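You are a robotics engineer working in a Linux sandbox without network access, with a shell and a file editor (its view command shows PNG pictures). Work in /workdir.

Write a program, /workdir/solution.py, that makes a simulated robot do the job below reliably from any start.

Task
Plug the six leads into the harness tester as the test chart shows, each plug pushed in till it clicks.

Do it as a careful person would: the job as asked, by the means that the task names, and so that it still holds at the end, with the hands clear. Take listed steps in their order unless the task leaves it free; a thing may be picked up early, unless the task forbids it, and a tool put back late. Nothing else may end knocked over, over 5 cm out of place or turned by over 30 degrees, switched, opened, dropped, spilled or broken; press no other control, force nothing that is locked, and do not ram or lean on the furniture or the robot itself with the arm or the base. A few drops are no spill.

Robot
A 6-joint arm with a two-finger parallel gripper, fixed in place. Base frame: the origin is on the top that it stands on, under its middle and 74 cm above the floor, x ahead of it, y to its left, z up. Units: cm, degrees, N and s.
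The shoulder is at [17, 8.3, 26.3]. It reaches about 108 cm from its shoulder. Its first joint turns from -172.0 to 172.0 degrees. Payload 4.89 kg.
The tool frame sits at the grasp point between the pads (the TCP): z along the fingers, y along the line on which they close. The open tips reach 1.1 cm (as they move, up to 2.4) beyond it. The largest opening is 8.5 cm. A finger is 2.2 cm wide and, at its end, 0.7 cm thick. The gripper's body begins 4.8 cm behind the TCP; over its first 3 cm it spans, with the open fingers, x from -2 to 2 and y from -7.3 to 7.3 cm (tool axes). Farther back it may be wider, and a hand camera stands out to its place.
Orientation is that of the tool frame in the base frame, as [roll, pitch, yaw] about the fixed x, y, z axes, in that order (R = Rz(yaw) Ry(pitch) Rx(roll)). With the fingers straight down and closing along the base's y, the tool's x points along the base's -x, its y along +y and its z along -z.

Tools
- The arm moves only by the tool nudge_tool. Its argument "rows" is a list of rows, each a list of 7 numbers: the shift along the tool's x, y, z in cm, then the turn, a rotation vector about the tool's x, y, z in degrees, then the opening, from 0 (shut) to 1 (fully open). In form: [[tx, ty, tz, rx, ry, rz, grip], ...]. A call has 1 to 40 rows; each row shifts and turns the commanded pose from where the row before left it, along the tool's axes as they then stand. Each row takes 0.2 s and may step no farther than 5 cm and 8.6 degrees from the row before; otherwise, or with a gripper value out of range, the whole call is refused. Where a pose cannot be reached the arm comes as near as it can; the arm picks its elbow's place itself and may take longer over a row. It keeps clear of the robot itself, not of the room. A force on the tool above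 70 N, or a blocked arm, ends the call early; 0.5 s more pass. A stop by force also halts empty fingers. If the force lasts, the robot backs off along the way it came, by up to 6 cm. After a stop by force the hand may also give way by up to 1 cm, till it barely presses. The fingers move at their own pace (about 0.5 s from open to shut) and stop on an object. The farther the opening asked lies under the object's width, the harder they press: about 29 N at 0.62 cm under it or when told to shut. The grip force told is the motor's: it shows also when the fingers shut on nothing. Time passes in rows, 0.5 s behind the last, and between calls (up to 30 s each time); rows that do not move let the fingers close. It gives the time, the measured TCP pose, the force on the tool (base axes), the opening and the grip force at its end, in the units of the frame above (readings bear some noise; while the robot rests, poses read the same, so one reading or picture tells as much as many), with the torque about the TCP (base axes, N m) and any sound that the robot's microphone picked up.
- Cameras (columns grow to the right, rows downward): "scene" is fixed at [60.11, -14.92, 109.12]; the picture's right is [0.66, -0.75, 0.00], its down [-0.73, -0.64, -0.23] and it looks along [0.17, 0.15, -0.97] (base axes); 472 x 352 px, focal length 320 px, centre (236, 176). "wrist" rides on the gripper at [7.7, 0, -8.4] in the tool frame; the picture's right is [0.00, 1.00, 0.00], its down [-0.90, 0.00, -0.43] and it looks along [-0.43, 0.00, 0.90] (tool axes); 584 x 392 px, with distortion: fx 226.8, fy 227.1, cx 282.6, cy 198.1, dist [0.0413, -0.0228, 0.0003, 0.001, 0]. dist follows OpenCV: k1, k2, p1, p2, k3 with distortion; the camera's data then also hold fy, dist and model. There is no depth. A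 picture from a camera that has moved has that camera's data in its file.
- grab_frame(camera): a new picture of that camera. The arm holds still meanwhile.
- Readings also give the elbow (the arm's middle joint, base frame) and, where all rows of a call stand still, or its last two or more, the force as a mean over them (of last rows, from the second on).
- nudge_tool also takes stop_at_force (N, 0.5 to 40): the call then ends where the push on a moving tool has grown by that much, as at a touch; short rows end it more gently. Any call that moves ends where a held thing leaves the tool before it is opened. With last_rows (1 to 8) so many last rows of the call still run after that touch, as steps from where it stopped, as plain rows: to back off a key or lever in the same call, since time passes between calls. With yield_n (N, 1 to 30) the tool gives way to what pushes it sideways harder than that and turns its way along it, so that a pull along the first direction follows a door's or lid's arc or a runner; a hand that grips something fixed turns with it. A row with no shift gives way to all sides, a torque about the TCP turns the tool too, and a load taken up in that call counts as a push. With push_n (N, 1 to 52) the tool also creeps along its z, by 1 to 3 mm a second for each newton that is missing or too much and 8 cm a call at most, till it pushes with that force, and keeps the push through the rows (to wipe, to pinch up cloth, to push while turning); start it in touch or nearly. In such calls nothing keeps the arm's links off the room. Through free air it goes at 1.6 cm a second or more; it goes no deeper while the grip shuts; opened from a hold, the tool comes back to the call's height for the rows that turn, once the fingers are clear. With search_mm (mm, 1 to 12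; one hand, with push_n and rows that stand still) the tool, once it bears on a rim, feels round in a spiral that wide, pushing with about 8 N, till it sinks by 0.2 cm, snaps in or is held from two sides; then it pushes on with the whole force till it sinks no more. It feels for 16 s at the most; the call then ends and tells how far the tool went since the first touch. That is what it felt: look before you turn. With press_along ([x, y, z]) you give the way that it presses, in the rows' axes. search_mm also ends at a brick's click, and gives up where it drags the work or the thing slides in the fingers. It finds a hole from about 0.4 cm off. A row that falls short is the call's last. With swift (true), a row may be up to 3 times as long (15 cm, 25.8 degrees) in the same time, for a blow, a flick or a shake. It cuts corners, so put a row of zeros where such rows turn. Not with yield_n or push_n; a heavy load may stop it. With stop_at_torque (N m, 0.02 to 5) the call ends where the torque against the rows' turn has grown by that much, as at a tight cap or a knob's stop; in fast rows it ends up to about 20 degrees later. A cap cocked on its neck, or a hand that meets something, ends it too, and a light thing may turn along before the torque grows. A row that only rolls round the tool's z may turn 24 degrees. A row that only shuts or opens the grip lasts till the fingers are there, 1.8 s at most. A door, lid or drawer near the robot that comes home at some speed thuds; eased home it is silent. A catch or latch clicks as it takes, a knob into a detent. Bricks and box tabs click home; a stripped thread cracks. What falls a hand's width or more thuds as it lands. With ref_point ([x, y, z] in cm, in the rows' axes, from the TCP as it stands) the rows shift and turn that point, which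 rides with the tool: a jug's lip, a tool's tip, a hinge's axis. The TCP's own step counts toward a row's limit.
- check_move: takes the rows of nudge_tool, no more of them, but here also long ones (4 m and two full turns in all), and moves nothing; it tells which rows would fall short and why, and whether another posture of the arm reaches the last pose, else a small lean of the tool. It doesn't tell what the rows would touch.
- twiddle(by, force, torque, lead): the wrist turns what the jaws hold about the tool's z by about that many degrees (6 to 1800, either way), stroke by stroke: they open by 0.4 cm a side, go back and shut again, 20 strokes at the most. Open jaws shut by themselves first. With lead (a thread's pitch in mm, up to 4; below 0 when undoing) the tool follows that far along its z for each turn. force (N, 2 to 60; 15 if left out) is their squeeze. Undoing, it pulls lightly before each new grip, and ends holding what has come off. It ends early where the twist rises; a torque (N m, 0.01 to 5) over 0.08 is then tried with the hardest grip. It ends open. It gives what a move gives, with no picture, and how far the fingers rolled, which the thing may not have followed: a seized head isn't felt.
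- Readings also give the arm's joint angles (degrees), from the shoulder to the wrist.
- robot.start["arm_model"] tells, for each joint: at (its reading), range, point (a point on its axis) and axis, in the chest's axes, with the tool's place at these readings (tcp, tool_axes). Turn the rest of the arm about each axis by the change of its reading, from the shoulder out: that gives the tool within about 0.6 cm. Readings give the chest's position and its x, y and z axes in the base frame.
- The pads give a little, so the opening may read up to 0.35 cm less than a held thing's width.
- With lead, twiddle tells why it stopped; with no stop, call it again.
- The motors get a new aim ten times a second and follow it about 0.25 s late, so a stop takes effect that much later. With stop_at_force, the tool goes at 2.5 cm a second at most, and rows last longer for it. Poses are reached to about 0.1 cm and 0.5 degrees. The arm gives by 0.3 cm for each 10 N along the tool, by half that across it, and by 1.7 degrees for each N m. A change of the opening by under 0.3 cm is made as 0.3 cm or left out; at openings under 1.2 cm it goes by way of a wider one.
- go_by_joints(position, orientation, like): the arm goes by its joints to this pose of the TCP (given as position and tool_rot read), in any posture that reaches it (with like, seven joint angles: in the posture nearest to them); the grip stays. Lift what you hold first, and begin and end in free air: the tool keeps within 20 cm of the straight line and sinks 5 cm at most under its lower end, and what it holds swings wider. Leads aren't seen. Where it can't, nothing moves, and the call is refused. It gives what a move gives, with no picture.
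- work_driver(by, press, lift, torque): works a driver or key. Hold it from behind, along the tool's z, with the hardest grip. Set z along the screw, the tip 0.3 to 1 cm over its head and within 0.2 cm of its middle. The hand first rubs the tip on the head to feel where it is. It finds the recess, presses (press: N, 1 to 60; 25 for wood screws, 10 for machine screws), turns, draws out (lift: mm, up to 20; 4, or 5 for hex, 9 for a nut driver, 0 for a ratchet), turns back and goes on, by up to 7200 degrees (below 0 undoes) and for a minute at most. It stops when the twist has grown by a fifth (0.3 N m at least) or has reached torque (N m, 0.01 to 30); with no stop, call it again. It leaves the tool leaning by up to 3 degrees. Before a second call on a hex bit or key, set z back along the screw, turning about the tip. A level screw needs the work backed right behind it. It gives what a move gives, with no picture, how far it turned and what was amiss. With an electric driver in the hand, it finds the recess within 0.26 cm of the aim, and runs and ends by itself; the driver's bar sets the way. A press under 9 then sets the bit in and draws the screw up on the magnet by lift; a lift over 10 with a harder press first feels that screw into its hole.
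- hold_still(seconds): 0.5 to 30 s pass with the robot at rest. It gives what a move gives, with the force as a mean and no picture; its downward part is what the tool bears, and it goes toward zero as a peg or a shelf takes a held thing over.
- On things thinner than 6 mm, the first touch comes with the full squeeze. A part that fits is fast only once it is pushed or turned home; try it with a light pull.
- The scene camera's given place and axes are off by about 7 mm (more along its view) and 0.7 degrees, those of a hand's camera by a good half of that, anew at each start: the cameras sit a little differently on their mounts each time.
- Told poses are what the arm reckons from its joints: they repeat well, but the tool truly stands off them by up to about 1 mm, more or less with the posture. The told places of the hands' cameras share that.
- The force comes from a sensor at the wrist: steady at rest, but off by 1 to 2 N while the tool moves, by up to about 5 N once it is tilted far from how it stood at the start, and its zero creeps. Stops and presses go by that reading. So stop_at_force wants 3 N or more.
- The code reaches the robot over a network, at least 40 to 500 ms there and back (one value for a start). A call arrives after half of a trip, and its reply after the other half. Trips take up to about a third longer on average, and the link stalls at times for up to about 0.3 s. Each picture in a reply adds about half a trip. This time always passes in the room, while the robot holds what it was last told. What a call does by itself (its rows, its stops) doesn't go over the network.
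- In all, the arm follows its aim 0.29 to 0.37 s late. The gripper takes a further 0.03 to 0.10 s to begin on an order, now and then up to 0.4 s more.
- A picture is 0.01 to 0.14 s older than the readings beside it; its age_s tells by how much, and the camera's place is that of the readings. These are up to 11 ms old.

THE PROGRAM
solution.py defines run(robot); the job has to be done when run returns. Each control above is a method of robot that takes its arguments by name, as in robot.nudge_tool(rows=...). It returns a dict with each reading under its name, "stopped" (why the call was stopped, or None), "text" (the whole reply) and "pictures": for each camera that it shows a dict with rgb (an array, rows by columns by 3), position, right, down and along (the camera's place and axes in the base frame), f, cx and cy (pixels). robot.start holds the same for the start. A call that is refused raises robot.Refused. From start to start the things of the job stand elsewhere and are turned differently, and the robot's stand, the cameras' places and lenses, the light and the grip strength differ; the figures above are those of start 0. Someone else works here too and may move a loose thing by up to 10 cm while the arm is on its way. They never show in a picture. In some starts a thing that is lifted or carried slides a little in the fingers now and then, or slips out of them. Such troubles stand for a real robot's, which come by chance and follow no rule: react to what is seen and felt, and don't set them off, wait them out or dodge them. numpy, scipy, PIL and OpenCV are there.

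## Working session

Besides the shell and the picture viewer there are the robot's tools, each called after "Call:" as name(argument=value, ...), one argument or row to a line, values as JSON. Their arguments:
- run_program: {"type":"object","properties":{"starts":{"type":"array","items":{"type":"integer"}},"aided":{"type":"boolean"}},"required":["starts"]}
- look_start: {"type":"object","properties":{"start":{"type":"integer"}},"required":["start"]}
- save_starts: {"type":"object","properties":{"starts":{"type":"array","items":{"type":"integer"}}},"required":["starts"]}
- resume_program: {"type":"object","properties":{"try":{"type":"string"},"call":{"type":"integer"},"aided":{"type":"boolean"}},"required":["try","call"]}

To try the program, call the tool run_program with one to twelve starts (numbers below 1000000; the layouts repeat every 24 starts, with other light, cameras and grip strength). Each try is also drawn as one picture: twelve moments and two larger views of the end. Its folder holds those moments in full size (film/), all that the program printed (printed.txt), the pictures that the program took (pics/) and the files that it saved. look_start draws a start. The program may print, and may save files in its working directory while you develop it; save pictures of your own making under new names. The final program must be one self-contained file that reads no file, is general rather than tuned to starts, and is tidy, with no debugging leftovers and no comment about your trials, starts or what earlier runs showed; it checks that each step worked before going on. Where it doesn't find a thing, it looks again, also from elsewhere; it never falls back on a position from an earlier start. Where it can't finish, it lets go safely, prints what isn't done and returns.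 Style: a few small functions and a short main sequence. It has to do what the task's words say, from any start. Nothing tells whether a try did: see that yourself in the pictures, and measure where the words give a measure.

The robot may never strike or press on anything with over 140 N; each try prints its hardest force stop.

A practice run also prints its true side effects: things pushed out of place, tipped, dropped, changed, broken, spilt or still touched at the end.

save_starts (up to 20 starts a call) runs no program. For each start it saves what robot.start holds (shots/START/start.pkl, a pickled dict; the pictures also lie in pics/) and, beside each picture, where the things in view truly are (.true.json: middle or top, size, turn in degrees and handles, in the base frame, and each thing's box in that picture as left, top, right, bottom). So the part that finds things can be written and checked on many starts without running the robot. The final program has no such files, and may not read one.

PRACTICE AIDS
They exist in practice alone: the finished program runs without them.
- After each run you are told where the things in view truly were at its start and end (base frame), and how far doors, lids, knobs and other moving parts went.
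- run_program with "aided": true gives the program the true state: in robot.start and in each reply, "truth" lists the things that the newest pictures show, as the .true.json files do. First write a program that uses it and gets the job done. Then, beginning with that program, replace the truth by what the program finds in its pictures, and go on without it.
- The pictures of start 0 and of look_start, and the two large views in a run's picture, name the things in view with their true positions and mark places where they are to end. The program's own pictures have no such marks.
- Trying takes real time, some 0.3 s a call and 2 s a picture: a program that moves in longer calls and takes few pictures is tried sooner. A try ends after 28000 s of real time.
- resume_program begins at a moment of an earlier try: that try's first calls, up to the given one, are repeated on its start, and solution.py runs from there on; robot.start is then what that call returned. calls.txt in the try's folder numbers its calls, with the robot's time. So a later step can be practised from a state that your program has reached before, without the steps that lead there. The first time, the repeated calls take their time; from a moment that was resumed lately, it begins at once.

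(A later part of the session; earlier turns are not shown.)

```bash
cd /workdir && cat p2_tester.py p3_see.py
```

```text
# ---------------------------------------------------------------- finding the tester

def spot_tester(view, xs, ys, yaws):
    """The best (score, pose) for a pale case top over blue panels, with green bench before them."""
    rgb = view.picture["rgb"].astype(np.float32) + 8
    red, green, blue = np.moveaxis(rgb, -1, 0)
    pale = np.float32((rgb.min(2) > 0.72 * rgb.max(2)) & (green > 90))
    bench = np.float32((green > 1.35 * red) & (green > 1.05 * blue))
    panel = np.float32((blue > 1.25 * red) & (blue > 0.97 * green))
    top = view.flatten(pale - bench - panel, xs, ys, CASE_TOP)
    floor = view.flatten(bench - pale, xs, ys, 0.0)
    face = view.flatten(panel, xs, ys, 4.0) + view.flatten(panel, xs, ys, 6.0)
    parts = ((top, 1.0, (0, CASE_HALF), (0, CASE_DEPTH)), (top, -0.3, (CASE_HALF + 1, CASE_HALF + 4), (0, CASE_DEPTH)),
             (floor, 0.5, (0, CASE_HALF), (-8, -1)), (face, 0.7, PANEL_X, (-0.6, 0.6)))
    grid = np.stack(np.meshgrid(*[np.arange(-34.0, 35.0)] * 2), -1)
    best = (-np.inf, None)
    for yaw in yaws:
        x, y = np.moveaxis(grid @ turn("z", yaw)[:2, :2], -1, 0)
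        score = 0
        for image, weight, (x0, x1), (y0, y1) in parts:
            kernel = np.float32((abs(x) >= x0) & (abs(x) <= x1) & (y >= y0) & (y <= y1))
            score = score + weight * cv2.filter2D(image, -1, kernel / kernel.sum(), borderType=cv2.BORDER_CONSTANT)
        row, column = np.unravel_index(score.argmax(), score.shape)
        if score[row, column] > best[0]:
            best = (score[row, column], np.array([xs[column], ys[row], yaw]))
    return best


def search_tester(picture, near=None):
    """The tester's rough pose in the base frame, or None."""
    view = View.of(picture)
    if near is None:
        span = np.arange(-130.0, 130.0)
        near = spot_tester(view, span, span, np.arange(-60.0, 300.0, 6.0))[1]
    span = np.arange(-45.0, 46.0)
    score, pose = spot_tester(view, near[0] + span, near[1] + span, near[2] + np.arange(-8.0, 8.5))
    return np.array([*pose[:2], wrap(pose[2])]) if score > 1.7 else None


def panel_outline():
    """Points on the outlines of the blue panels, and their outward normals."""
    marks = []
    for side in (-1, 1):
        for x in np.linspace(PANEL_X[0] + 0.8, PANEL_X[1] - 0.8, 24):
            marks += [(side * x, 0, PANEL_Z[0], 0, 0, -1), (side * x, 0, PANEL_Z[1], 0, 0, 1)]
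        for z in np.linspace(PANEL_Z[0] + 0.7, PANEL_Z[1] - 0.7, 10):
            marks += [(side * PANEL_X[0], 0, z, -side, 0, 0), (side * PANEL_X[1], 0, z, side, 0, 0)]
    return np.hsplit(np.array(marks, float), 2)


def panel_edges(view, reach):
    """Where the outline truly lies in a view: its points, their pixels and the edges' normals."""
    points, outward = panel_outline()
    pixels = view.pixels(points)
    normals = (view.pixels(points + 0.05 * np.cross(outward, [0, 1, 0])) - pixels)[:, ::-1] * [1, -1]
    normals /= np.linalg.norm(normals, axis=1, keepdims=True) + 1e-9
    scale = (normals * (view.pixels(points + 0.05 * outward) - pixels)).sum(1) / 0.05
    normals *= np.sign(scale)[:, None]
    steps = np.arange(-reach, reach + 0.01, 0.1)
    line = pixels[:, None] + steps[:, None] * normals[:, None]
    red = cv2.GaussianBlur(view.picture["rgb"][..., 0].astype(np.float32), (0, 0), 0.7 if reach < 5 else 1.5)
    rise = np.gradient(map_coordinates(red, [line[..., 1], line[..., 0]], order=3, mode="nearest"), 0.1, axis=1)
    good = (rise.max(1) > 8) & (abs(scale) > 2.5) & view.sees(points, 8)
    return points[good], (pixels + steps[rise.argmax(1), None] * normals)[good], normals[good]


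def fit_tester(arm, pictures):
    """Fit the tester's pose and the camera mount's error to the panel outlines; gives the share that fits."""
    guess = np.r_[arm.tester, arm.mount]
    for reach in (12, 8, 4, 2):
        edges = [panel_edges(View.of(p, guess[:3], guess[3:]), reach) for p in pictures]

        def misses(x):
            off = [((View.of(p, x[:3], x[3:]).pixels(points) - pixels) * normals).sum(1)
                   for p, (points, pixels, normals) in zip(pictures, edges)]
            return np.concatenate(off + [0.3 * x[3:]] * 25)

        fit = least_squares(misses, guess, loss="cauchy", f_scale=reach / 4)
        guess = fit.x
    arm.tester, arm.mount = guess[:3], guess[3:]
    off = fit.fun[:-6 * 25]
    return (abs(off) < 1).sum() / max(len(off), 60 * len(pictures))


def rough_tester(arm):
    """Look for the tester with the scene camera and the hand's camera, turning the hand between looks."""
    pictures = list(arm.robot.start["pictures"].values())
    for heading in (45, 0, -45, 135, 180, None):
        for picture in pictures:
            pose = search_tester(picture)
            if pose is not None:
                return pose
        if heading is not None:
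            place = arm.pose()[0]
            arm.move(([*place[:2], 45.0], (heading, 0, 20)))
            pictures = [arm.picture("scene"), arm.picture()]
    raise Trouble("the tester was not found")


def calibrate(arm):
    """Measure the tester and the camera's mount from several views of the socket face."""
    arm.tester = rough_tester(arm)
    place, angles = arm.pose()
    arm.move(([np.clip(place[0], -15, 10), min(place[1], -18), place[2]], angles), ([0, -24, 22], (0, 0, 50)))
    pictures = [arm.picture()]
    pose = search_tester(pictures[0], arm.tester)
    if pose is not None:
        arm.tester = pose
    if fit_tester(arm, pictures) < 0.5:
        raise Trouble("the tester's face was not recognised")
    top = np.array([[x, 2.0, CASE_TOP] for x in range(-24, 25)])
    columns, rows = View.of(pictures[0], arm.tester, arm.mount).pixels(top).round().astype(int).T
    arm.white = np.median(pictures[0]["rgb"][rows, columns], axis=0)
    for pose in (([-12, -13, 9], (-30, 0, 55)), ([-16, -12, 8], (0, 0, 25)), ([-2, -12, 8], (35, 0, 35)),
                 ([2, -13, 8], (0, 0, 65)), ([8, -12, 8], (-35, 0, 35)), ([18, -12, 8], (0, 0, 25))):
        if arm.in_reach(*pose) and arm.can_follow([pose]):
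            arm.move(pose)
            pictures.append(arm.picture())
            share = fit_tester(arm, pictures)
    if len(pictures) < 4 or share < 0.7:
        raise Trouble("the tester could not be measured")
    arm.hand = own_hand(pictures, arm.white)
    arm.move(HUB)


# ---------------------------------------------------------------- finding plugs

@dataclass
class Plug:
    """A plug's middle and its (heading, roll, pitch); at zero it lies flat, nose toward the tester."""
    colour: str
    place: np.ndarray
    angles: np.ndarray
    match: float = 0.0

    @property
    def axes(self):
        return turn("ZYX", self.angles)

    def points(self, local):
        return self.place + np.asarray(local) @ self.axes.T


def colour_masks(rgb, white):
    """Which pixels show the bench, a plug's pale nose, and each lead's colour."""
    rgb = cv2.GaussianBlur(np.float32(rgb * 200.0 / white), (0, 0), 0.6)
    hue, strength, value = np.moveaxis(cv2.cvtColor(rgb, cv2.COLOR_RGB2HSV), -1, 0)
    green = rgb[..., 1] - rgb[..., 0]
    teal = (hue > 120) & (hue < 192)
    green /= max(np.median(np.append(green[teal & (green > 25)], 55.0)), 35.0)
    vivid = (strength > 0.42) & (value > 28)
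    return {"bench": teal & (green > 0.4) & (strength > 0.27),
            "nose": (strength < 0.27) & (value > 100),
            "white": (strength < 0.25) & (value > 68),
            "black": (green <= 0.4) & (value < 100) & (strength * value < 30) & (green > -0.25),
            "red": vivid & ((hue > 330) | (hue < 15)), "orange": vivid & (hue >= 15) & (hue < 37),
            "yellow": vivid & (hue >= 37) & (hue < 85), "blue": vivid & (hue > 198) & (hue < 250) & (strength * value > 30)}


def own_hand(pictures, white):
    """The pixels that the open hand covers: low in the picture, and never the bench."""
    free = np.any([colour_masks(p["rgb"], white)["bench"] for p in pictures], axis=0)
    free[:len(free) // 2] = True
    hand = cv2.morphologyEx(np.uint8(~free), cv2.MORPH_OPEN, np.ones((5, 5)))
    return cv2.dilate(hand, np.ones((9, 9))) > 0


def cover(pixels, grid, bloom=0.0):
    """How far each point of a grid lies inside the hull of some pixels, from 0 to 1."""
    hull = pixels[cv2.convexHull(np.float32(pixels), returnPoints=False)[:, 0]]
    normals = (np.roll(hull, -1, 0) - hull)[:, ::-1] * [1, -1]
    normals /= np.linalg.norm(normals, axis=1, keepdims=True) + 1e-9
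    outside = (normals @ grid.T - (hull * normals).sum(1)[:, None]).max(0)
    return np.clip(0.5 + (bloom - outside) / 2, 0, 1)


class Sight:
    """A view sorted by colour. What the hand, the tester and seated plugs cover is left out."""

    def __init__(self, view, white, hidden, seated=()):
        self.view = view
        pic = view.picture
        self.grid = np.stack(np.meshgrid(*map(np.arange, pic["rgb"].shape[1::-1])), -1).astype(float)
        lens = np.array([[pic["f"], 0, pic["cx"]], [0, pic["fy"], pic["cy"]], [0, 0, 1]])
        flat = cv2.undistortPoints(self.grid.reshape(-1, 1, 2), lens, np.array(pic["dist"])).reshape(self.grid.shape)
        rays = np.dstack([flat, np.ones(flat.shape[:2])]) @ view.axes.T
        front = view.place[1] - view.place[2] * rays[..., 1] / np.minimum(rays[..., 2], -1e-3)
        shown = ~hidden & (front > BENCH_FRONT) & (front < 20) & ((flat ** 2).sum(-1) < 2.2)
        boxes = [((-CASE_HALF - 0.4, -0.15, -1), (CASE_HALF + 0.4, 25, CASE_TOP + 0.3))]
        boxes += [(socket_place(name) - [1.2, 2.9, 1.1], socket_place(name) + [1.2, 0, 1.1]) for name in seated]
        for box in boxes:
            ends = [(np.array(corner) - view.place) / (rays + 1e-9) for corner in box]
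            shown &= np.minimum(*ends).max(-1).clip(0) >= np.maximum(*ends).min(-1)
        masks = colour_masks(pic["rgb"], white)
        masks.update(shown=shown, clutter=~masks["bench"])
        self.masks = {name: cv2.GaussianBlur(np.float32(mask & shown), (0, 0), 0.7) for name, mask in masks.items()}

    def shows(self, name, points):
        """How much of a mask lies in line with each point."""
        pixels = self.view.pixels(points)
        return map_coordinates(self.masks[name], [pixels[..., 1], pixels[..., 0]], order=1)


class Patch:
    """The pixels of a sight around a plug, to compare poses of that plug with."""

    def __init__(self, sight, plug):
        self.view = view = sight.view
        middle = view.pixels(plug.place)
        half = 3.2 * view.picture["f"] / max((plug.place - view.place) @ view.axes[:, 2], 4.0)
        (left, top), (right, bottom) = np.maximum([middle - half, middle + half], 0).astype(int)
        step = 1 + int(half > 45)
        window = np.s_[top:bottom:step, left:right:step]
        self.grid = sight.grid[window].reshape(-1, 2)
        self.body, self.nose, bench, shown = (sight.masks[name][window].ravel()
                                              for name in (plug.colour, "nose", "bench", "shown"))
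        self.weight = np.maximum(np.minimum(self.body + self.nose + bench, 1), 0.25) * (shown > 0.9)
        self.pale = plug.colour == "white"

    def draw(self, plug, bloom):
        """How much the plug's body and its nose would cover each pixel."""
        body, boot, nose = (cover(self.view.pixels(plug.points(part)), self.grid, bloom) for part in (BODY, BOOT, NOSE))
        body = np.maximum(body, boot)
        if self.pale:
            return np.maximum(body, nose), self.nose
        if (self.view.place - plug.place) @ plug.axes[:, 1] > NOSE[0, 1]:
            return body * (1 - nose), nose
        return body, nose * (1 - body)

    def misses(self, plug, bloom):
        body, nose = self.draw(plug, bloom)
        return np.r_[self.weight * (body - self.body), 0.7 * self.weight * (nose - self.nose)]

    def match(self, plug, bloom):
        """About 0.9 where a plug lies just so, and under 0.5 where none does."""
        body, nose = self.draw(plug, bloom)
        near = cover(self.view.pixels(plug.points(corners(((-1.3, 1.3), (-2.2, 2.7), (-0.8, 0.8))))), self.grid)
        wrong = near * (abs(body - self.body) + 1.5 * np.maximum(nose - self.nose, 0))
        return (self.weight * (body - wrong)).sum() / max(body.sum(), 30.0)


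def fit_plug(sights, plug, free=("across", "along", "heading")):
    """Fit the named coordinates of a plug, and the pictures' bloom, to its outline in the sights."""
    patches = [Patch(sight, plug) for sight in sights]
    names = ("across", "along", "up", "heading", "roll", "pitch")
    spread = np.diag([1, 1, 1, 30, 30, 30.0])[[names.index(name) for name in free]]

    def moved(change):
        shift, swing = np.split(change[1:] @ spread, 2)
        return Plug(plug.colour, plug.points(shift), wrap(plug.angles + swing)), np.tanh(3 * change[0]) * ("up" in free)

    def misses(change):
        return np.concatenate([patch.misses(*moved(change)) for patch in patches] + [3 * change])

    fitted, bloom = moved(least_squares(misses, np.zeros(len(free) + 1), xtol=3e-3, ftol=2e-4, max_nfev=20).x)
    fitted.match = np.mean([patch.match(fitted, bloom) for patch in patches])
    return fitted


@functools.lru_cache
def plug_stencils(heading):
    """Weights for a lead's colour and for pale pixels that add up to 1 over a plug lying with this heading."""
    grid = np.stack(np.meshgrid(*[np.arange(-24, 25) * CELL] * 2), -1) @ turn("z", heading)[:2, :2]
    x, y = abs(grid[..., 0]), grid[..., 1]
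    body, nose = (x < 0.95) & (y > -1.2) & (y < 1.4), (x < 0.7) & (y > 1.5) & (y < 2.25)
    boot = (x < 0.3) & (y > -3.2) & (y < -1.2)
    bare = ((x > 0.6) & (x < 1.2) & (y > -2.8) & (y < -1.7)) | ((x < 0.7) & (y > 2.7) & (y < 3.3))
    own = 0.55 * body / body.sum() + 0.2 * boot / boot.sum() - 0.3 * bare / bare.sum()
    return np.float32(own), np.float32(0.25 * nose / nose.sum())


def guess_plugs(sight, colour, near, span):
    """Rough poses of up to four plugs within some span of a place."""
    xs, ys = np.array(near)[:2, None] + np.arange(-span - 3.6, span + 3.6, CELL)
    own = sight.view.flatten(sight.masks[colour], xs, ys, 1.2)
    rows, columns = np.nonzero(cv2.GaussianBlur(own, (0, 0), 0.6 / CELL)[24:-24, 24:-24] > 0.5)
    if not len(rows):
        return []
    xs, ys = xs[columns.min():columns.max() + 49], ys[rows.min():rows.max() + 49]
    flats = [sight.view.flatten(sight.masks[name], xs, ys, 1.2) for name in (colour, "nose")]
    headings = np.arange(-180, 180, 15)
    scores = np.array([sum(cv2.matchTemplate(flat, stencil, cv2.TM_CCORR)
                           for flat, stencil in zip(flats, plug_stencils(heading))) for heading in headings])
    heading, y, x = np.meshgrid(headings, ys[24:-24], xs[24:-24], indexing="ij")
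    guesses = []
    while len(guesses) < 4 and scores.max() > 0.5:
        at = np.unravel_index(scores.argmax(), scores.shape)
        guesses.append(Plug(colour, np.array([x[at], y[at], LYING_Z]), np.array([heading[at], 0.0, 0.0]), scores[at]))
        apart = np.hypot(x[0] - x[at], y[0] - y[at])
        scores[(apart < 1.4) & (abs(wrap(headings - heading[at])) < 100)[:, None, None]] = 0
        if guesses[-1].match > 0.85 and colour != "white":
            scores[:, apart < 1.4] = 0
    return guesses


def find_plugs(sight, colour):
    """The plugs of one colour that a sight shows on the bench."""
    guesses = guess_plugs(sight, colour, sight.view.place, 30.0)
    return distinct([fit_plug([sight], guess) for guess in guesses if abs(guess.place[0]) < BENCH_HALF])


def measure_plug(sights, plug):
    """A plug from close sights: lying flat, or raised and leaning where that fits clearly better."""
    guesses = [(guess, sight.view.place) for sight in sights for guess in guess_plugs(sight, plug.colour, plug.place, 2.2)]
    flats = distinct([fit_plug(sights, guess) for guess in [plug] + [guess for guess, _ in guesses]])
    flats = sorted(flats, key=lambda flat: np.linalg.norm(flat.place - plug.place) - 3 * flat.match)[:1]
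    if not flats or flats[0].match < 0.6:
        patches = [Patch(sight, plug) for sight in sights]
        lifted = [Plug(plug.colour, guess.place + rise * (eye - guess.place) / (eye[2] - LYING_Z), guess.angles)
                  for guess, eye in guesses for rise in np.arange(0, 4.1, 0.5)]
        start = max(lifted + flats, key=lambda guess: sum(patch.match(guess, 0) for patch in patches), default=plug)
    else:
        start = flats[0]
    leaning = fit_plug(sights, start, ("across", "along", "up", "heading", "roll", "pitch"))
    leaning.angles[1] *= abs(leaning.angles[1]) > 15
    leaning.place[2] = max(leaning.place[2] - 0.1, LYING_Z)
    is_raised = leaning.place[2] > LYING_Z + 0.3 or leaning.angles[1] != 0 or not -4.5 < leaning.angles[2] < 9
    return leaning if not flats or is_raised and leaning.match > flats[0].match + 0.02 else flats[0]


def distinct(plugs):
    """The best of some finds that are not the same plug, the clearest first."""
    kept = []
    for plug in sorted(plugs, key=lambda plug: -plug.match):
        if plug.match > 0.4 and all(np.linalg.norm(plug.place - other.place) > 1.6 for other in kept):
            kept.append(plug)
    return kept


def trace_cable(sights, plug, length):
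    """Points a centimetre apart on the cable behind a plug, each with its heading and how well it shows."""
    point = np.array([*plug.points([0, -2.2, 0])[:2], CABLE_Z])
    heading, bend, trail = plug.angles[0] + 180, 0.0, []
    for _ in range(length):
        bends = np.arange(-40.0, 41.0, 4.0)
        ways = np.radians(heading + bends[:, None] * np.linspace(1, 1.4, 8))
        ahead = point + np.cumsum(0.25 * np.stack([-np.sin(ways), np.cos(ways), 0 * ways], -1), axis=1)
        seen = sum(s.shows(plug.colour, ahead) + 0.3 * s.shows("clutter", ahead) for s in sights)
        seen /= 1.3 * np.maximum(sum(s.shows("shown", ahead) for s in sights), 1)
        best = np.argmax(gaussian_filter1d(seen.mean(1), 1.5) - 0.002 * abs(bends - 0.6 * bend))
        point, bend = ahead[best, 3], bends[best]
        heading += bend
        trail.append((point, heading, seen[best, 2:5].mean()))
        if len(trail) > 4 and max(step[2] for step in trail[-5:]) < 0.35:
            break
    while trail and trail[-1][2] < 0.6:
        trail.pop()
    return trail


def clutter(sights, points, but=None):
    """The share of the points at which something may be, other than the lead of one colour."""
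    bare = np.max([s.shows("bench", points) + (s.shows(but, points) if but else 0) for s in sights], axis=0)
    return np.mean(np.max([s.shows("clutter", points) for s in sights], axis=0) * np.clip(1 - bare, 0, 1))


def lying_on(sights, plug):
    """The colours of the leads that cross over a plug or the near half of its cable."""
    line = np.array([plug.points([0, y, 0.8]) for y in (1.0, -1.0)] + [step[0] for step in trace_cable(sights, plug, 20)])
    points = np.concatenate([np.linspace(*pair, 8) for pair in zip(line, line[1:])])
    nearest = np.argmax([s.shows("shown", points) / np.linalg.norm(points - s.view.place, axis=1) for s in sights], axis=0)
    shows = {colour: np.choose(nearest, [s.shows(colour, points) for s in sights]) for colour in CHART}
    return {colour for colour in CHART if ((shows[colour] > 0.7) & (shows[plug.colour] < 0.2)).sum() > 1}
```

```bash
cd /workdir && cat p4_bench.py
```

```text
# ---------------------------------------------------------------- getting about and looking

def lattice(box, counts):
    return np.array(list(itertools.product(*(np.linspace(*side, count) for side, count in zip(box, counts)))))


def both_sides(points):
    return np.vstack([points, points * [1, -1, 1]])


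def raised(pose, height):
    return pose[0] + height * UP, pose[1]


@functools.lru_cache
def hand_points(opening):
    """Points that fill the fingers, their links, the gripper's body and the camera, in the tool frame."""
    gap = opening / 2
    tip = TIP - 1.3 * (opening / FULL_OPEN) ** 2.5
    boxes = (((-1.1, 1.1), (gap, gap + 0.75), (0.5, tip)), ((-1.1, 1.1), (gap, gap + 1.6), (-2, 0.5)),
             ((-1.9, 1.9), (0, min(gap + 3.5, 7.3)), (-4.8, -2)), ((-2, 2), (0, 7.3), (-7.8, -4.8)),
             ((-4, 4), (0, 6), (-22, -7.8)), ((4, 10.2), (0, 2.5), (-12, -6.5)))
    return both_sides(np.vstack([lattice(box, (3, 4, 4)) for box in boxes]))


class Bench:
    """The work place: what is plugged in, where the hand may go, and what the camera finds."""

    def __init__(self, arm):
        self.arm = arm
        self.seated = set()
        self.last_seen = {}
        self.mirages = []
        self.chance = np.random.default_rng(0)
        self.hub = {name: arm.reply[reading] for name, reading in
                    (("position", "position"), ("orientation", "tool_rot"), ("like", "joint angles"))}

    def open_sockets(self, colour):
        return [name for name in CHART[colour] if name not in self.seated]

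    def is_free(self, place, angles, opening, ignore_seated=False):
        """Whether the hand reaches this pose, clear of the bench, the tester, its chart and the seated plugs."""
        if not self.arm.in_reach(place, angles):
            return False
        points = place + hand_points(opening) @ hand_axes(angles).T
        boxes = [((-CASE_HALF - 0.6, -0.4, 0), (CASE_HALF + 0.6, 25, CASE_TOP + 0.6)), ((-18, 8, 0), (18, 25, 60))]
        boxes += [(socket_place(name) - [1.3, 5.0, 1.3], socket_place(name) + [1.3, 0, 1.3])
                  for name in self.seated if not ignore_seated]
        return points[:, 2].min() > 0 and not any(((points > low) & (points < high)).all(1).any() for low, high in boxes)

    def is_open_way(self, path, opening, ignore_seated=False):
        """Whether the hand is free all along a path of poses."""
        for start, end in zip(path, path[1:]):
            start, end = np.concatenate(start), np.concatenate(end)
            count = int(max(np.linalg.norm((end - start)[:3]) / 2, abs(end - start)[3:].max() / 8)) + 2
            if not all(self.is_free(*np.split(pose, 2), opening, ignore_seated) for pose in np.linspace(start, end, count)[1:]):
                return False
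        return True

    def can_take(self, grasp, ignore_seated=False):
        way = grasp.way_in()
        return self.is_free(*way[0], grasp.opening) and self.is_open_way(way, grasp.opening, ignore_seated)

    def travel(self, goal, opening):
        """Bring the empty hand to a pose above everything on the bench."""
        arm, start = self.arm, self.arm.pose()
        arm.opening = opening
        for between in ([], [HUB], [raised(start, 8), HUB], [raised(start, 8), HUB, raised(goal, 8)]):
            if self.is_open_way([start, *between, goal], opening):
                return arm.move(*between, goal)
        raise Trouble("there is no way to a pose")

    def go_home(self):
        """Bring the hand back to the hub; from an awkward posture, by the joints."""
        try:
            self.travel(HUB, FULL_OPEN)
        except Trouble:
            self.arm.shift(8 * UP, force=15)
            self.arm.reply = self.arm.call("go_by_joints", **self.hub)

    def look_from(self, camera, at_sockets=False):
        """A sight straight down from this camera place, or from the nearest one that the arm reaches."""
        inward = np.array([-camera[0], -18 - camera[1], 0]) / max(np.hypot(camera[0], 18 + camera[1]), 1)
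        for step in range(0, 30, 2):
            for angles in ((0, 0, 25), (0, -15, 25), (0, 15, 25), (0, 0, 40)):
                pose = camera + step * inward - hand_axes(angles) @ CAMERA, angles
                if self.is_free(*pose, FULL_OPEN):
                    self.travel(pose, FULL_OPEN)
                    return Sight(self.arm.look(), self.arm.white, self.arm.hand, () if at_sockets else self.seated)
        raise Trouble("there is no place to look from")

    def loose_plugs(self, colour, finds):
        """The likeliest of some finds, as many as the lead has loose plugs, and noted for the next search."""
        def belief(plug):
            return plug.match - 0.15 * sum(np.linalg.norm(plug.place - place) < 2 for place in self.mirages)

        plugs = sorted(distinct(finds), key=belief, reverse=True)[:len(self.open_sockets(colour))]
        if plugs:
            self.last_seen[colour] = np.mean([plug.place for plug in plugs], axis=0)
        return plugs, len(plugs) == len(self.open_sockets(colour)) and belief(plugs[-1]) > 0.68

    def find(self, colour):
        """The loose plugs of one colour; looks from place to place till it is sure of all of them."""
        near, finds = self.last_seen.get(colour, HUB[0]), []
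        first = (near[0], min(near[1] - 3, -8), 27)
        for camera in [first] + sorted(SURVEY, key=lambda camera: abs(camera[0] - first[0])):
            finds += find_plugs(self.look_from(np.array(camera, float)), colour)
            plugs, sure = self.loose_plugs(colour, finds)
            if sure:
                break
        if not plugs:
            raise Trouble(f"no loose {colour} plug was found")
        return plugs

    def survey(self, colours):
        """The loose plugs that a sweep along the bench shows, by colour, and its sights."""
        side = 1 if self.arm.pose()[0][0] < 0 else -1
        sights = [self.look_from(np.array(camera, float)) for camera in sorted(SURVEY[:3])[::side]]
        return {colour: self.loose_plugs(colour, sum((find_plugs(sight, colour) for sight in sights), []))[0]
                for colour in colours}, sights

    def inspect(self, rough):
        """Measure a plug from both of its sides; gives the plug and the two sights."""
        across = turn("z", rough.angles[0])[:, 0]
        above = np.array([rough.place[0], min(rough.place[1] - 2, -5), 20.0])
        sights = [self.look_from(above + side * 6.5 * across) for side in (1, -1)]
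        plug = measure_plug(sights, rough)
        if plug.match < 0.6:
            self.mirages.append(rough.place)
        if plug.match < 0.35:
            raise Trouble(f"the {plug.colour} plug is no longer there")
        return plug, sights

    def look_at_sockets(self, names):
        """The plugs that stick in these sockets, each as it sits there, by socket."""
        sights, plugs = {}, {}
        for name in sorted(names, key=lambda name: socket_place(name)[0]):
            seat = socket_place(name) + [0, SEATED_Y, 0]
            stations = sorted(sorted((-28, -18, -9, 0, 9, 18, 28), key=lambda x: abs(x - seat[0]))[:2])
            for x in stations:
                sights[x] = sights.get(x) or self.look_from(np.array([x, -2.5, 19.0]), at_sockets=True)
            pair = [sights[x] for x in stations]
            plug = max((fit_plug(pair, Plug(COLOUR_OF[name], seat - [0, out, 0], np.zeros(3))) for out in (0, 0.7)),
                       key=lambda plug: plug.match)
            log("socket", name, (plug.place - seat).round(2), plug.angles.round(1), round(plug.match, 2), truth_near(self, plug))
            if plug.match > 0.55 and np.linalg.norm(plug.points(NOSE_TIP) - socket_place(name)) < 1.3:
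                plugs[name] = plug
        return plugs
```

```bash
cd /workdir && cat p5_handle.py
```

```text
# ---------------------------------------------------------------- gripping

@dataclass
class Grasp:
    """A pose of the hand with its opening, and the plug that it takes. With a run-up it comes low, from the front."""
    place: np.ndarray
    angles: np.ndarray
    opening: float
    plug: Plug
    run_up: float = 0.0
    cost: float = 0.0

    @property
    def pose(self):
        return self.place, self.angles

    def way_in(self):
        entry = self.place + self.run_up * turn("z", self.plug.angles[0])[:, 1]
        along = hand_axes(self.angles)[:, 2]
        return [(entry + height * along / along[2], self.angles) for height in (APPROACH, 4.0, 0.0)] + [self.pose]

    def carrying(self, nose, angles=(0, 0, 0)):
        """The hand's pose that has the plug's nose at this place, and the plug at these angles."""
        change = turn("ZYX", angles) @ self.plug.axes.T
        return nose + change @ (self.place - self.plug.points(NOSE_TIP)), hand_angles(change @ hand_axes(self.angles))

    def carried(self, place, angles):
        """The plug, when the hand is at this pose."""
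        change = hand_axes(angles) @ hand_axes(self.angles).T
        return Plug(self.plug.colour, place + change @ (self.plug.place - self.place),
                    Rotation.from_matrix(change @ self.plug.axes).as_euler("ZYX", degrees=True))

    def finger_clutter(self, sights, inner, place):
        """How much lies at the tips and beside the fingers at some place, from a distance off the middle outward."""
        return np.array([clutter(sights, place + both_sides(lattice(
            ((-1.3, 1.3), (inner, self.opening / 2 + 0.85), depths), (9, 4, 5))) @ hand_axes(self.angles).T)
            for depths in ((1.2, TIP - 0.1), (-2.4, 0.6))])


def plug_grasp(plug, roll=0, tilt=20, skew=0, front=0.85, lift=0.2, run_up=0.0):
    """Fingers on both sides of a plug, their front edge so far before its middle and their tips so high."""
    plug = replace(plug, angles=plug.angles + [skew, 0, 0])
    axes = hand_axes((0, roll, tilt))
    opening = round(2.75 + 0.04 * abs(skew), 2)
    tips = corners(((-PAD_HALF, PAD_HALF), (-opening / 2 - 0.5, opening / 2 + 0.5), (TIP, TIP))) @ axes.T
    place = np.array([0, front - tips[:, 1].max(), lift - LYING_Z - tips[:, 2].min()])
    place[0] = -(place @ axes[:, 1]) / axes[0, 1]
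    return Grasp(plug.points(place), hand_angles(plug.axes @ axes), opening, plug, run_up)


def leanings(bench, plug, socket):
    """The (roll, tilt) of the grasps that reach a socket with a plug. For a far socket the hand leans outward."""
    deep = socket_place(socket) + [0, SEATED_Y + 0.8, 0] + NOSE_TIP
    for roll in (0, -9, 9):
        found = [(roll, tilt) for tilt in ((22, 32, 10, 42) if roll == 0 else (10, 15))
                 if bench.arm.in_reach(*plug_grasp(plug, roll, tilt).carrying(deep))]
        if found:
            return found
    raise Trouble(f"{socket} is out of reach")


def way_to_socket(bench, grasp, socket):
    """The poses that lift a plug and bring it before its socket, or None where the arm cannot follow."""
    mouth = socket_place(socket)
    first = len(bench.open_sockets(grasp.plug.colour)) == 2
    for inward, lane in ((0, -14), (2, -12), (4, -8)) if first else ((1, -7), (3, -7)):
        way = [raised(grasp.pose, CARRY_Z - grasp.plug.place[2]),
               grasp.carrying(np.array([mouth[0] - inward * np.sign(mouth[0]), lane, CARRY_Z])),
               grasp.carrying(mouth + [0, -3.2, 1.2])]
        if bench.is_open_way([grasp.pose] + way, 2.0, ignore_seated=True):
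            return way
    return None


def plan_grasp(bench, plug, sights, socket):
    """The best grasp in which a loose plug can go into its socket, or None."""
    options = []
    for (roll, tilt), skew, (front, lift), run_up in itertools.product(
            leanings(bench, plug, socket), (0, -14, 14), ((0.85, 0.2), (0.85, 0.5), (0.3, 0.2), (0.3, 0.5)), (0, 2, 4, 6)):
        if run_up and (tilt > 22 or skew or front < 0.5):
            continue
        grasp = plug_grasp(plug, roll, tilt, skew, front, lift, run_up)
        inner = 1.25 + 0.02 * abs(skew)
        grasp.cost = (0.003 * abs(tilt - (10 if run_up else 24)) + (0.018 + 0.002 * abs(roll)) * abs(skew)
                      + 0.1 * (0.85 - front) + 0.15 * (lift - 0.2) + bench.chance.uniform(0, 0.03)
                      + grasp.finger_clutter(sights, inner, grasp.way_in()[2][0]) @ [3, 5])
        if run_up:
            grasp.cost += 0.15 + 0.02 * run_up + grasp.finger_clutter(sights, inner, grasp.place) @ [0.4, 1.5]
        options.append(grasp)
    return next((grasp for grasp in sorted(options, key=lambda grasp: grasp.cost)
                 if bench.can_take(grasp) and way_to_socket(bench, grasp, socket)), None)


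def take(bench, grasp):
    """Come down on a grasp and shut the fingers; gives the width of what they hold."""
    arm = bench.arm
    over, near, entry, _ = grasp.way_in()
    bench.travel(over, grasp.opening)
    arm.move(near)
    if not arm.move(entry, step=0.5, force=6):
        if arm.pose()[0][2] > entry[0][2] + 0.4:
            raise Trouble("the fingers came down on something")
        arm.shift(0.12 * UP)
    if grasp.run_up and not arm.shift(grasp.place - entry[0], step=0.4, force=5):
        raise Trouble("the fingers ran into something")
    return arm.grip(0.0)


def let_go(bench, opening=2.8):
    """Open the fingers a little and draw them out, up and away from the tester."""
    arm = bench.arm
    if arm.opening == 0:
        arm.grip(opening if arm.reply["grip_width"] < 2.3 else arm.reply["grip_width"] + 0.8)
    place, angles = arm.pose()
    if place[2] < SAFE_Z:
        along = hand_axes(angles)[:, 2]
        out = place + 2.5 * along / along[2], angles
        ways = [out, raised(out, max(SAFE_Z + 1 - out[0][2], 1))], [raised((place, angles), SAFE_Z + 1 - place[2])]
        arm.move(*ways[not arm.in_reach(*ways[0][-1])], step=1.0, force=15)


# ---------------------------------------------------------------- moving a plug to a better spot

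def free_spots(bench, plug, sights, socket):
    """Poses to which a plug can be swung on its cable, with room to be gripped there; the best come first."""
    anchors = [socket_place(name) + [0, -4, 0] for name in CHART[plug.colour] if name in bench.seated]
    room = lattice(((-2.8, 2.8), (-4.5, 2.5), (-0.5, 1.7)), (12, 15, 2))
    spots = []
    for across, along in itertools.product(np.arange(-15.0, 16.0, 2.5), np.arange(-20.0, 11.0, 2.5)):
        place = (plug.place + turn("z", plug.angles[0]) @ [across, along, 0]) * [1, 1, 0] + LYING_Z * UP
        spot = Plug(plug.colour, place, np.array([wrap(plug.angles[0] - np.degrees(np.arctan(across / 14))), 0, 0]))
        slack = all(np.linalg.norm(place - anchor) < CABLE_LENGTH - 4 for anchor in anchors)
        if slack and -27 < place[1] < -7 and abs(place[0]) < 38 and np.hypot(across, along) > 3:
            points = spot.points(room)
            unseen = 1 - np.max([sight.shows("shown", points) for sight in sights], axis=0).mean()
            spots.append((6 * clutter(sights, points, plug.colour) + 0.7 * unseen + 0.015 * np.hypot(across, along)
                          + 0.002 * abs(spot.angles[0]) + 0.012 * abs(place[1] + 19) + bench.chance.uniform(0, 0.1), spot))
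    roll, tilt = leanings(bench, plug, socket)[0]
    return ((cost, spot) for cost, spot in sorted(spots, key=lambda option: option[0])
            if bench.can_take(plug_grasp(spot, roll, tilt)))


def cable_grasps(bench, plug, sights):
    """Pinches on the cable behind a plug; those near the plug, on this cable alone and with room come first."""
    flat = Plug(plug.colour, plug.place * [1, 1, 0] + LYING_Z * UP, plug.angles * [1, 0, 0])
    options = []
    for step, (point, heading, seen) in enumerate(trace_cable(sights, plug, 18)):
        others = clutter(sights, point + lattice(((-0.6, 0.6), (-1.5, 1.5), (0, 0.3)), (5, 11, 2)) @ turn("z", heading).T, plug.colour)
        for side, skew, tilt in itertools.product((0, 180), (0, -25, 25), (5, 25, 45)) if seen > 0.6 else ():
            angles = np.array([wrap(heading + side + skew), 0.0, tilt])
            axes = hand_axes(angles)
            lowest = point * [1, 1, 0] + turn("z", angles[0]) @ [0, -PAD_HALF * (1 - tilt / 60), 0.06]
            grasp = Grasp(lowest - TIP * axes[:, 2] + PAD_HALF * axes[:, 0], angles, 1.6 + 0.03 * abs(skew), flat)
            if bench.is_free(*grasp.pose, grasp.opening):
                grasp.cost = (0.025 * abs(step - 1.5) + 0.003 * tilt + 0.005 * abs(skew) + 0.0005 * abs(angles[0]) + 2 * others
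                              + grasp.finger_clutter(sights, 0.5 + 0.02 * abs(skew), grasp.place) @ [4, 8]
                              + bench.chance.uniform(0, 0.1))
                options.append(grasp)
    return (grasp for grasp in sorted(options, key=lambda grasp: grasp.cost) if bench.can_take(grasp))


def swept_clutter(grasp, path, sights):
    """How much lies in the way of the fingertips and of the plug, as a pinch follows a path."""
    plug_points = lattice(((-0.9, 0.9), (-2.5, 2.2), (-0.2, 1.0)), (3, 6, 2))
    tip_points = lattice(((-1.1, 1.1), (-0.9, 0.9), (0, TIP)), (3, 3, 3))
    total = 0.0
    for start, end in zip([grasp.pose] + path, path):
        length = np.linalg.norm(end[0] - start[0])
        poses = [np.split(pose, 2) for pose in np.linspace(np.concatenate(start), np.concatenate(end), int(length) + 2)[1:]]
        points = np.vstack([np.vstack([grasp.carried(*pose).points(plug_points), pose[0] + tip_points @ hand_axes(pose[1]).T])
                            for pose in poses])
        total += length * clutter(sights, points, grasp.plug.colour)
    return total


def plan_pull(bench, plug, sights, socket):
    """A pinch on a plug's cable and the path that lifts or draws the plug to a free spot, or None."""
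    spots = list(itertools.islice(free_spots(bench, plug, sights, socket), 16))
    options = []
    for grasp in itertools.islice(cable_grasps(bench, plug, sights), 6):
        rod = (grasp.place - plug.place) * [1, 1, 0]
        for (cost, spot), lift in itertools.product(spots, (0.7, 4.0) if np.linalg.norm(rod) < 8 else (0.7,)):
            end = grasp.carrying(spot.points(NOSE_TIP), spot.angles)
            path = [raised(grasp.pose, lift), raised(end, lift), raised(end, 0.3)]
            shoved = max(-(spot.place - plug.place) @ rod / np.linalg.norm(rod), 0) * (lift < 1)
            options.append((grasp.cost + cost + 0.1 * shoved + 0.6 * swept_clutter(grasp, path[:2], sights), grasp, path, spot))
    for cost, grasp, path, spot in sorted(options, key=lambda option: option[0]):
        if bench.is_open_way(path, grasp.opening):
            log("pull", plug.colour, round(cost, 2), round(grasp.cost, 2), grasp.place.round(1), grasp.angles.round(), "lift", round(path[0][0][2] - grasp.place[2], 1), "to", spot.place.round(1), spot.angles.round())
            return grasp, path, spot
    return None


def pull_free(bench, plug, sights, socket):
    """Move an awkward plug by its cable to where it can be gripped; says whether a way was found."""
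    behind = plug.points([0, -8, 0])
    middle = np.array([0.85 * behind[0], (behind[1] - 20) / 2, 26.0])
    plan = plan_pull(bench, plug, sights + [bench.look_from(middle + [side, 0, 0]) for side in (-5, 5)], socket)
    if plan is None:
        return False
    grasp, path, spot = plan
    width = take(bench, grasp)
    log("pinch", width)
    if not 0.12 < width < 0.55:
        raise Trouble(f"the {plug.colour} cable was not pinched alone")
    if not bench.arm.move(*path, step=0.4, force=4):
        log("pull stopped", feel(bench.arm))
        bench.arm.shift((path[-1][0] - bench.arm.pose()[0]) * UP, step=0.4, force=4)
    let_go(bench, 1.6)
    bench.last_seen[plug.colour] = spot.place
    return True


def lay_down(bench, grasp, spots, roll=0):
    """Lay a held plug on the first of these spots that the hand gets to."""
    arm = bench.arm
    place, angles = arm.pose()
    if grasp.carried(place, angles).points(NOSE_TIP)[1] > -2.5 and place[2] > SOCKET_Z:
        arm.shift([0, -3, 0], step=0.5, force=25)
    for spot in spots:
        start, end = arm.pose(), grasp.carrying(spot.points(NOSE_TIP) + (0.2 + abs(roll) / 30) * UP, spot.angles + [0, roll, 0])
        path = [raised(start, max(CARRY_Z - grasp.carried(*start).place[2], 0)), raised(end, CARRY_Z - spot.place[2]), end]
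        if arm.reply["grip_width"] > 1 and bench.is_open_way([start] + path, 2.0, ignore_seated=True):
            log("lay down", spot.place.round(1), spot.angles.round(), roll)
            if arm.move(*path[:2], step=1.0, force=6):
                arm.move(end, step=0.5, force=5)
                bench.last_seen[spot.colour] = spot.place
                return
    if arm.reply["grip_width"] > 1 and grasp.carried(*arm.pose()).place[1] < -7:
        arm.shift((grasp.place - arm.pose()[0]) * UP, step=0.5, force=4)


# ---------------------------------------------------------------- plugging in

def check_hold(bench, grasp):
    """The grasp, corrected by how far the picture shows the plug to have slid along its length."""
    arm = bench.arm
    view, plug = arm.look(), grasp.carried(*arm.pose())
    window = np.zeros(view.picture["rgb"].shape[:2], np.uint8)
    for box in (((-0.8, 0.8), (-2.6, 1.6), (0.6, 0.8)), ((-1.6, 1.6), (1.5, 3.4), (0.6, 0.8))):
        cv2.fillConvexPoly(window, cv2.convexHull(view.pixels(plug.points(corners(box))).round().astype(np.int32)), 1)
    fitted = fit_plug([Sight(view, arm.white, window == 0)], plug, ("along",))
    slid = (fitted.place - plug.place) @ plug.axes[:, 1]
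    log("hold", arm.reply["grip_width"], "slid", round(slid, 2), round(fitted.match, 2), truth_near(bench, plug))
    if fitted.match < 0.3 or not -0.7 < slid < 1.0:
        raise Trouble(f"the {plug.colour} plug is not in its place between the fingers")
    return replace(grasp, plug=replace(grasp.plug, place=grasp.plug.points([0, slid, 0])))


def push_home(bench, grasp, socket):
    """Push the plug into its socket till it clicks: beside the aim where it does not enter, wiggled where it sticks."""
    arm = bench.arm
    for x, z in AIMS:
        nose = grasp.carried(*arm.pose()).points(NOSE_TIP)
        out = [grasp.carrying(nose * [1, 0, 1] + [0, -0.7, 0])] if nose[1] > -0.7 else []
        arm.move(*out, grasp.carrying(socket_place(socket) + [x, -0.7, z]), step=0.5, force=25 if out else 10)
        nose = socket_place(socket) + [x, -0.7, z]
        for angles in WIGGLES:
            heard = len(arm.sounds)
            arm.move(grasp.carrying(nose, angles), grasp.carrying(nose * [1, 0, 1] + [0, 2.3, 0], angles), step=0.15, force=22)
            nose = grasp.carried(*arm.pose()).points(NOSE_TIP)
            log("push", socket, x, z, angles, (nose - socket_place(socket)).round(2), arm.reply["grip_width"], arm.sounds[heard:], bool(arm.reply["stopped"]))
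            if arm.sounds[heard:][-1:] == ["snap"]:
                bench.seated.add(socket)
                return
            if arm.reply["grip_width"] < 1.5:
                raise Trouble(f"the plug slipped from the fingers at {socket}")
            if nose[1] < 0.25:
                break
    raise Trouble(f"the plug did not click into {socket}")


def insert(bench, grasp, sights, socket, misses):
    """Take a plug, carry it to its socket and push it home. Where that fails, lay it on a free spot."""
    arm, plug = bench.arm, grasp.plug
    width = take(bench, grasp)
    log("grasp", grasp.angles.round(1), grasp.opening, "run-up", grasp.run_up, round(grasp.cost, 2), width)
    square = 2.02 if abs(grasp.carrying(UP)[1][1]) > 4 else 1.9
    is_square = abs(width - square) < 0.085 + 0.03 * misses
    if not 1.45 < width < 2.5 or not is_square and not misses:
        raise Trouble(f"the {plug.colour} plug is not square in the fingers")
    grasp = check_hold(bench, grasp)
    try:
        if not is_square:
            raise Trouble(f"the {plug.colour} plug lies on its side or edge")
        way = way_to_socket(bench, grasp, socket)
        if not way or not arm.move(*way, step=1.0, force=6):
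            log(feel(arm), arm.reply["stopped"])
            raise Trouble(f"the {plug.colour} lead was caught or dropped on the way")
        grasp = check_hold(bench, grasp)
        push_home(bench, grasp, socket)
    except Trouble as trouble:
        log("failed", trouble)
        spots = [spot for _, spot in itertools.islice(free_spots(bench, plug, sights, socket), 2)]
        lay_down(bench, grasp, spots + [plug], bench.chance.choice((-35, 35)) if width < 1.78 else 0)
        raise
    let_go(bench)


def choose_end(plugs, sockets):
    """The left plug belongs in the A socket; of two loose plugs, the one that spreads the lead more goes first."""
    if len(sockets) == 1 or len(plugs) == 1:
        return [(plugs[0], min(sockets, key=lambda name: abs(socket_place(name)[0] - plugs[0].place[0])))]
    right = sum(plug.axes[:, 0] for plug in plugs) + [0.3, 0, 0]
    left, right = sorted(plugs, key=lambda plug: plug.place @ right)
    spreads = [abs(socket_place(name)[0] - other.place[0]) for name, other in zip(sockets, (right, left))]
    return [(left, sockets[0]), (right, sockets[1])][::1 if spreads[0] > spreads[1] else -1]


def plug_in(bench, colour, tries=9):
    """Get one more plug of a lead into its socket, freeing it first where it is awkward; says whether it went."""
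    pulls = misses = 0
    for attempt in range(tries):
        seated, socket = len(bench.seated), None
        try:
            ends = choose_end(bench.find(colour), bench.open_sockets(colour))
            plug, socket = ends[attempt // 4 % len(ends)]
            plug, sights = bench.inspect(plug)
            grasp = plan_grasp(bench, plug, sights, socket)
            log("plug", colour, socket, plug.place.round(2), plug.angles.round(1), round(plug.match, 2), grasp and round(grasp.cost, 2), truth_near(bench, plug))
            awkward = grasp is None or grasp.cost > 0.6 + 0.4 * pulls or misses > 2 * pulls + 1
            pulls += awkward
            if not awkward or not pull_free(bench, plug, sights, socket) and grasp:
                insert(bench, grasp, sights, socket, misses)
        except Trouble as trouble:
            log("TROUBLE", trouble)
            misses += 1
            let_go(bench)
            bench.go_home()
            check_sockets(bench, bench.open_sockets(colour))
        if "pop" in bench.arm.sounds:
            check_sockets(bench, COLOUR_OF)
        if len(bench.seated) > seated or not bench.open_sockets(colour):
            return True
    return False


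def reseat(bench, plug, socket):
    """Grip a plug that sticks in its socket, draw it back and push it home anew."""
    grasps = (plug_grasp(plug, *leaning) for leaning in leanings(bench, plug, socket))
    grasp = next((grasp for grasp in grasps if bench.can_take(grasp, ignore_seated=True)), None)
    if grasp is None or not 1.75 < take(bench, grasp) < 2.2:
        raise Trouble(f"the plug in {socket} could not be gripped")
    log("reseat", socket, bench.arm.reply["grip_width"])
    try:
        push_home(bench, grasp, socket)
    except Trouble:
        lay_down(bench, grasp, [Plug(plug.colour, np.array([0.6 * plug.place[0], -21, LYING_Z]), np.zeros(3))])
        raise


def check_sockets(bench, names):
    """Look at some sockets, and seat again the plugs that stick in them askew or half out; says whether all was well."""
    plugs = bench.look_at_sockets(names)
    doubtful = [name for name in names if name not in bench.seated or name not in plugs
                or plugs[name].place[1] < SEATED_Y - 0.2 or abs(plugs[name].angles[0]) > 4]
    bench.seated -= set(doubtful) - set(plugs)
    for name in set(doubtful) & set(plugs):
        bench.seated.discard(name)
        try:
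            reseat(bench, plugs[name], name)
        except Trouble as trouble:
            log("TROUBLE", trouble)
        let_go(bench)
    bench.arm.sounds.clear()
    return not doubtful


def hides(colour, plug):
    """How much a lead, once it hangs between its sockets, would be in the way of a loose plug."""
    left, right = (socket_place(name)[0] for name in CHART[colour])
    x = np.linspace(left, right, 41)
    y = -4 - 0.43 * np.sqrt(CABLE_LENGTH ** 2 - (right - left) ** 2) * (1 - abs(np.linspace(-1, 1, 41)) ** 1.5)
    inside = left < plug.place[0] < right and plug.place[1] > np.interp(plug.place[0], x, y)
    return max(np.clip(1.6 - np.hypot(x - plug.place[0], y - plug.place[1]).min() / 3, 0, 1), 0.8 * inside)


def next_lead(bench, colours):
    """The first lead of the order that takes the upper ones first and hangs the fewest over loose plugs."""
    found, sights = bench.survey(colours)
    above = {colour: set().union(*(lying_on(sights, plug) for plug in plugs)) for colour, plugs in found.items()}
    cost = {(early, late): 1.5 * (late in above[early]) + sum(hides(early, plug) for plug in found[late])
            for early in found for late in found}
    log({colour: ([(*p.place[:2].round().astype(int).tolist(), round(p.angles[0])) for p in plugs], *above[colour]) for colour, plugs in found.items()})
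    return min(itertools.permutations(found), key=lambda order: sum(cost[pair] for pair in itertools.combinations(order, 2)))[0]
```

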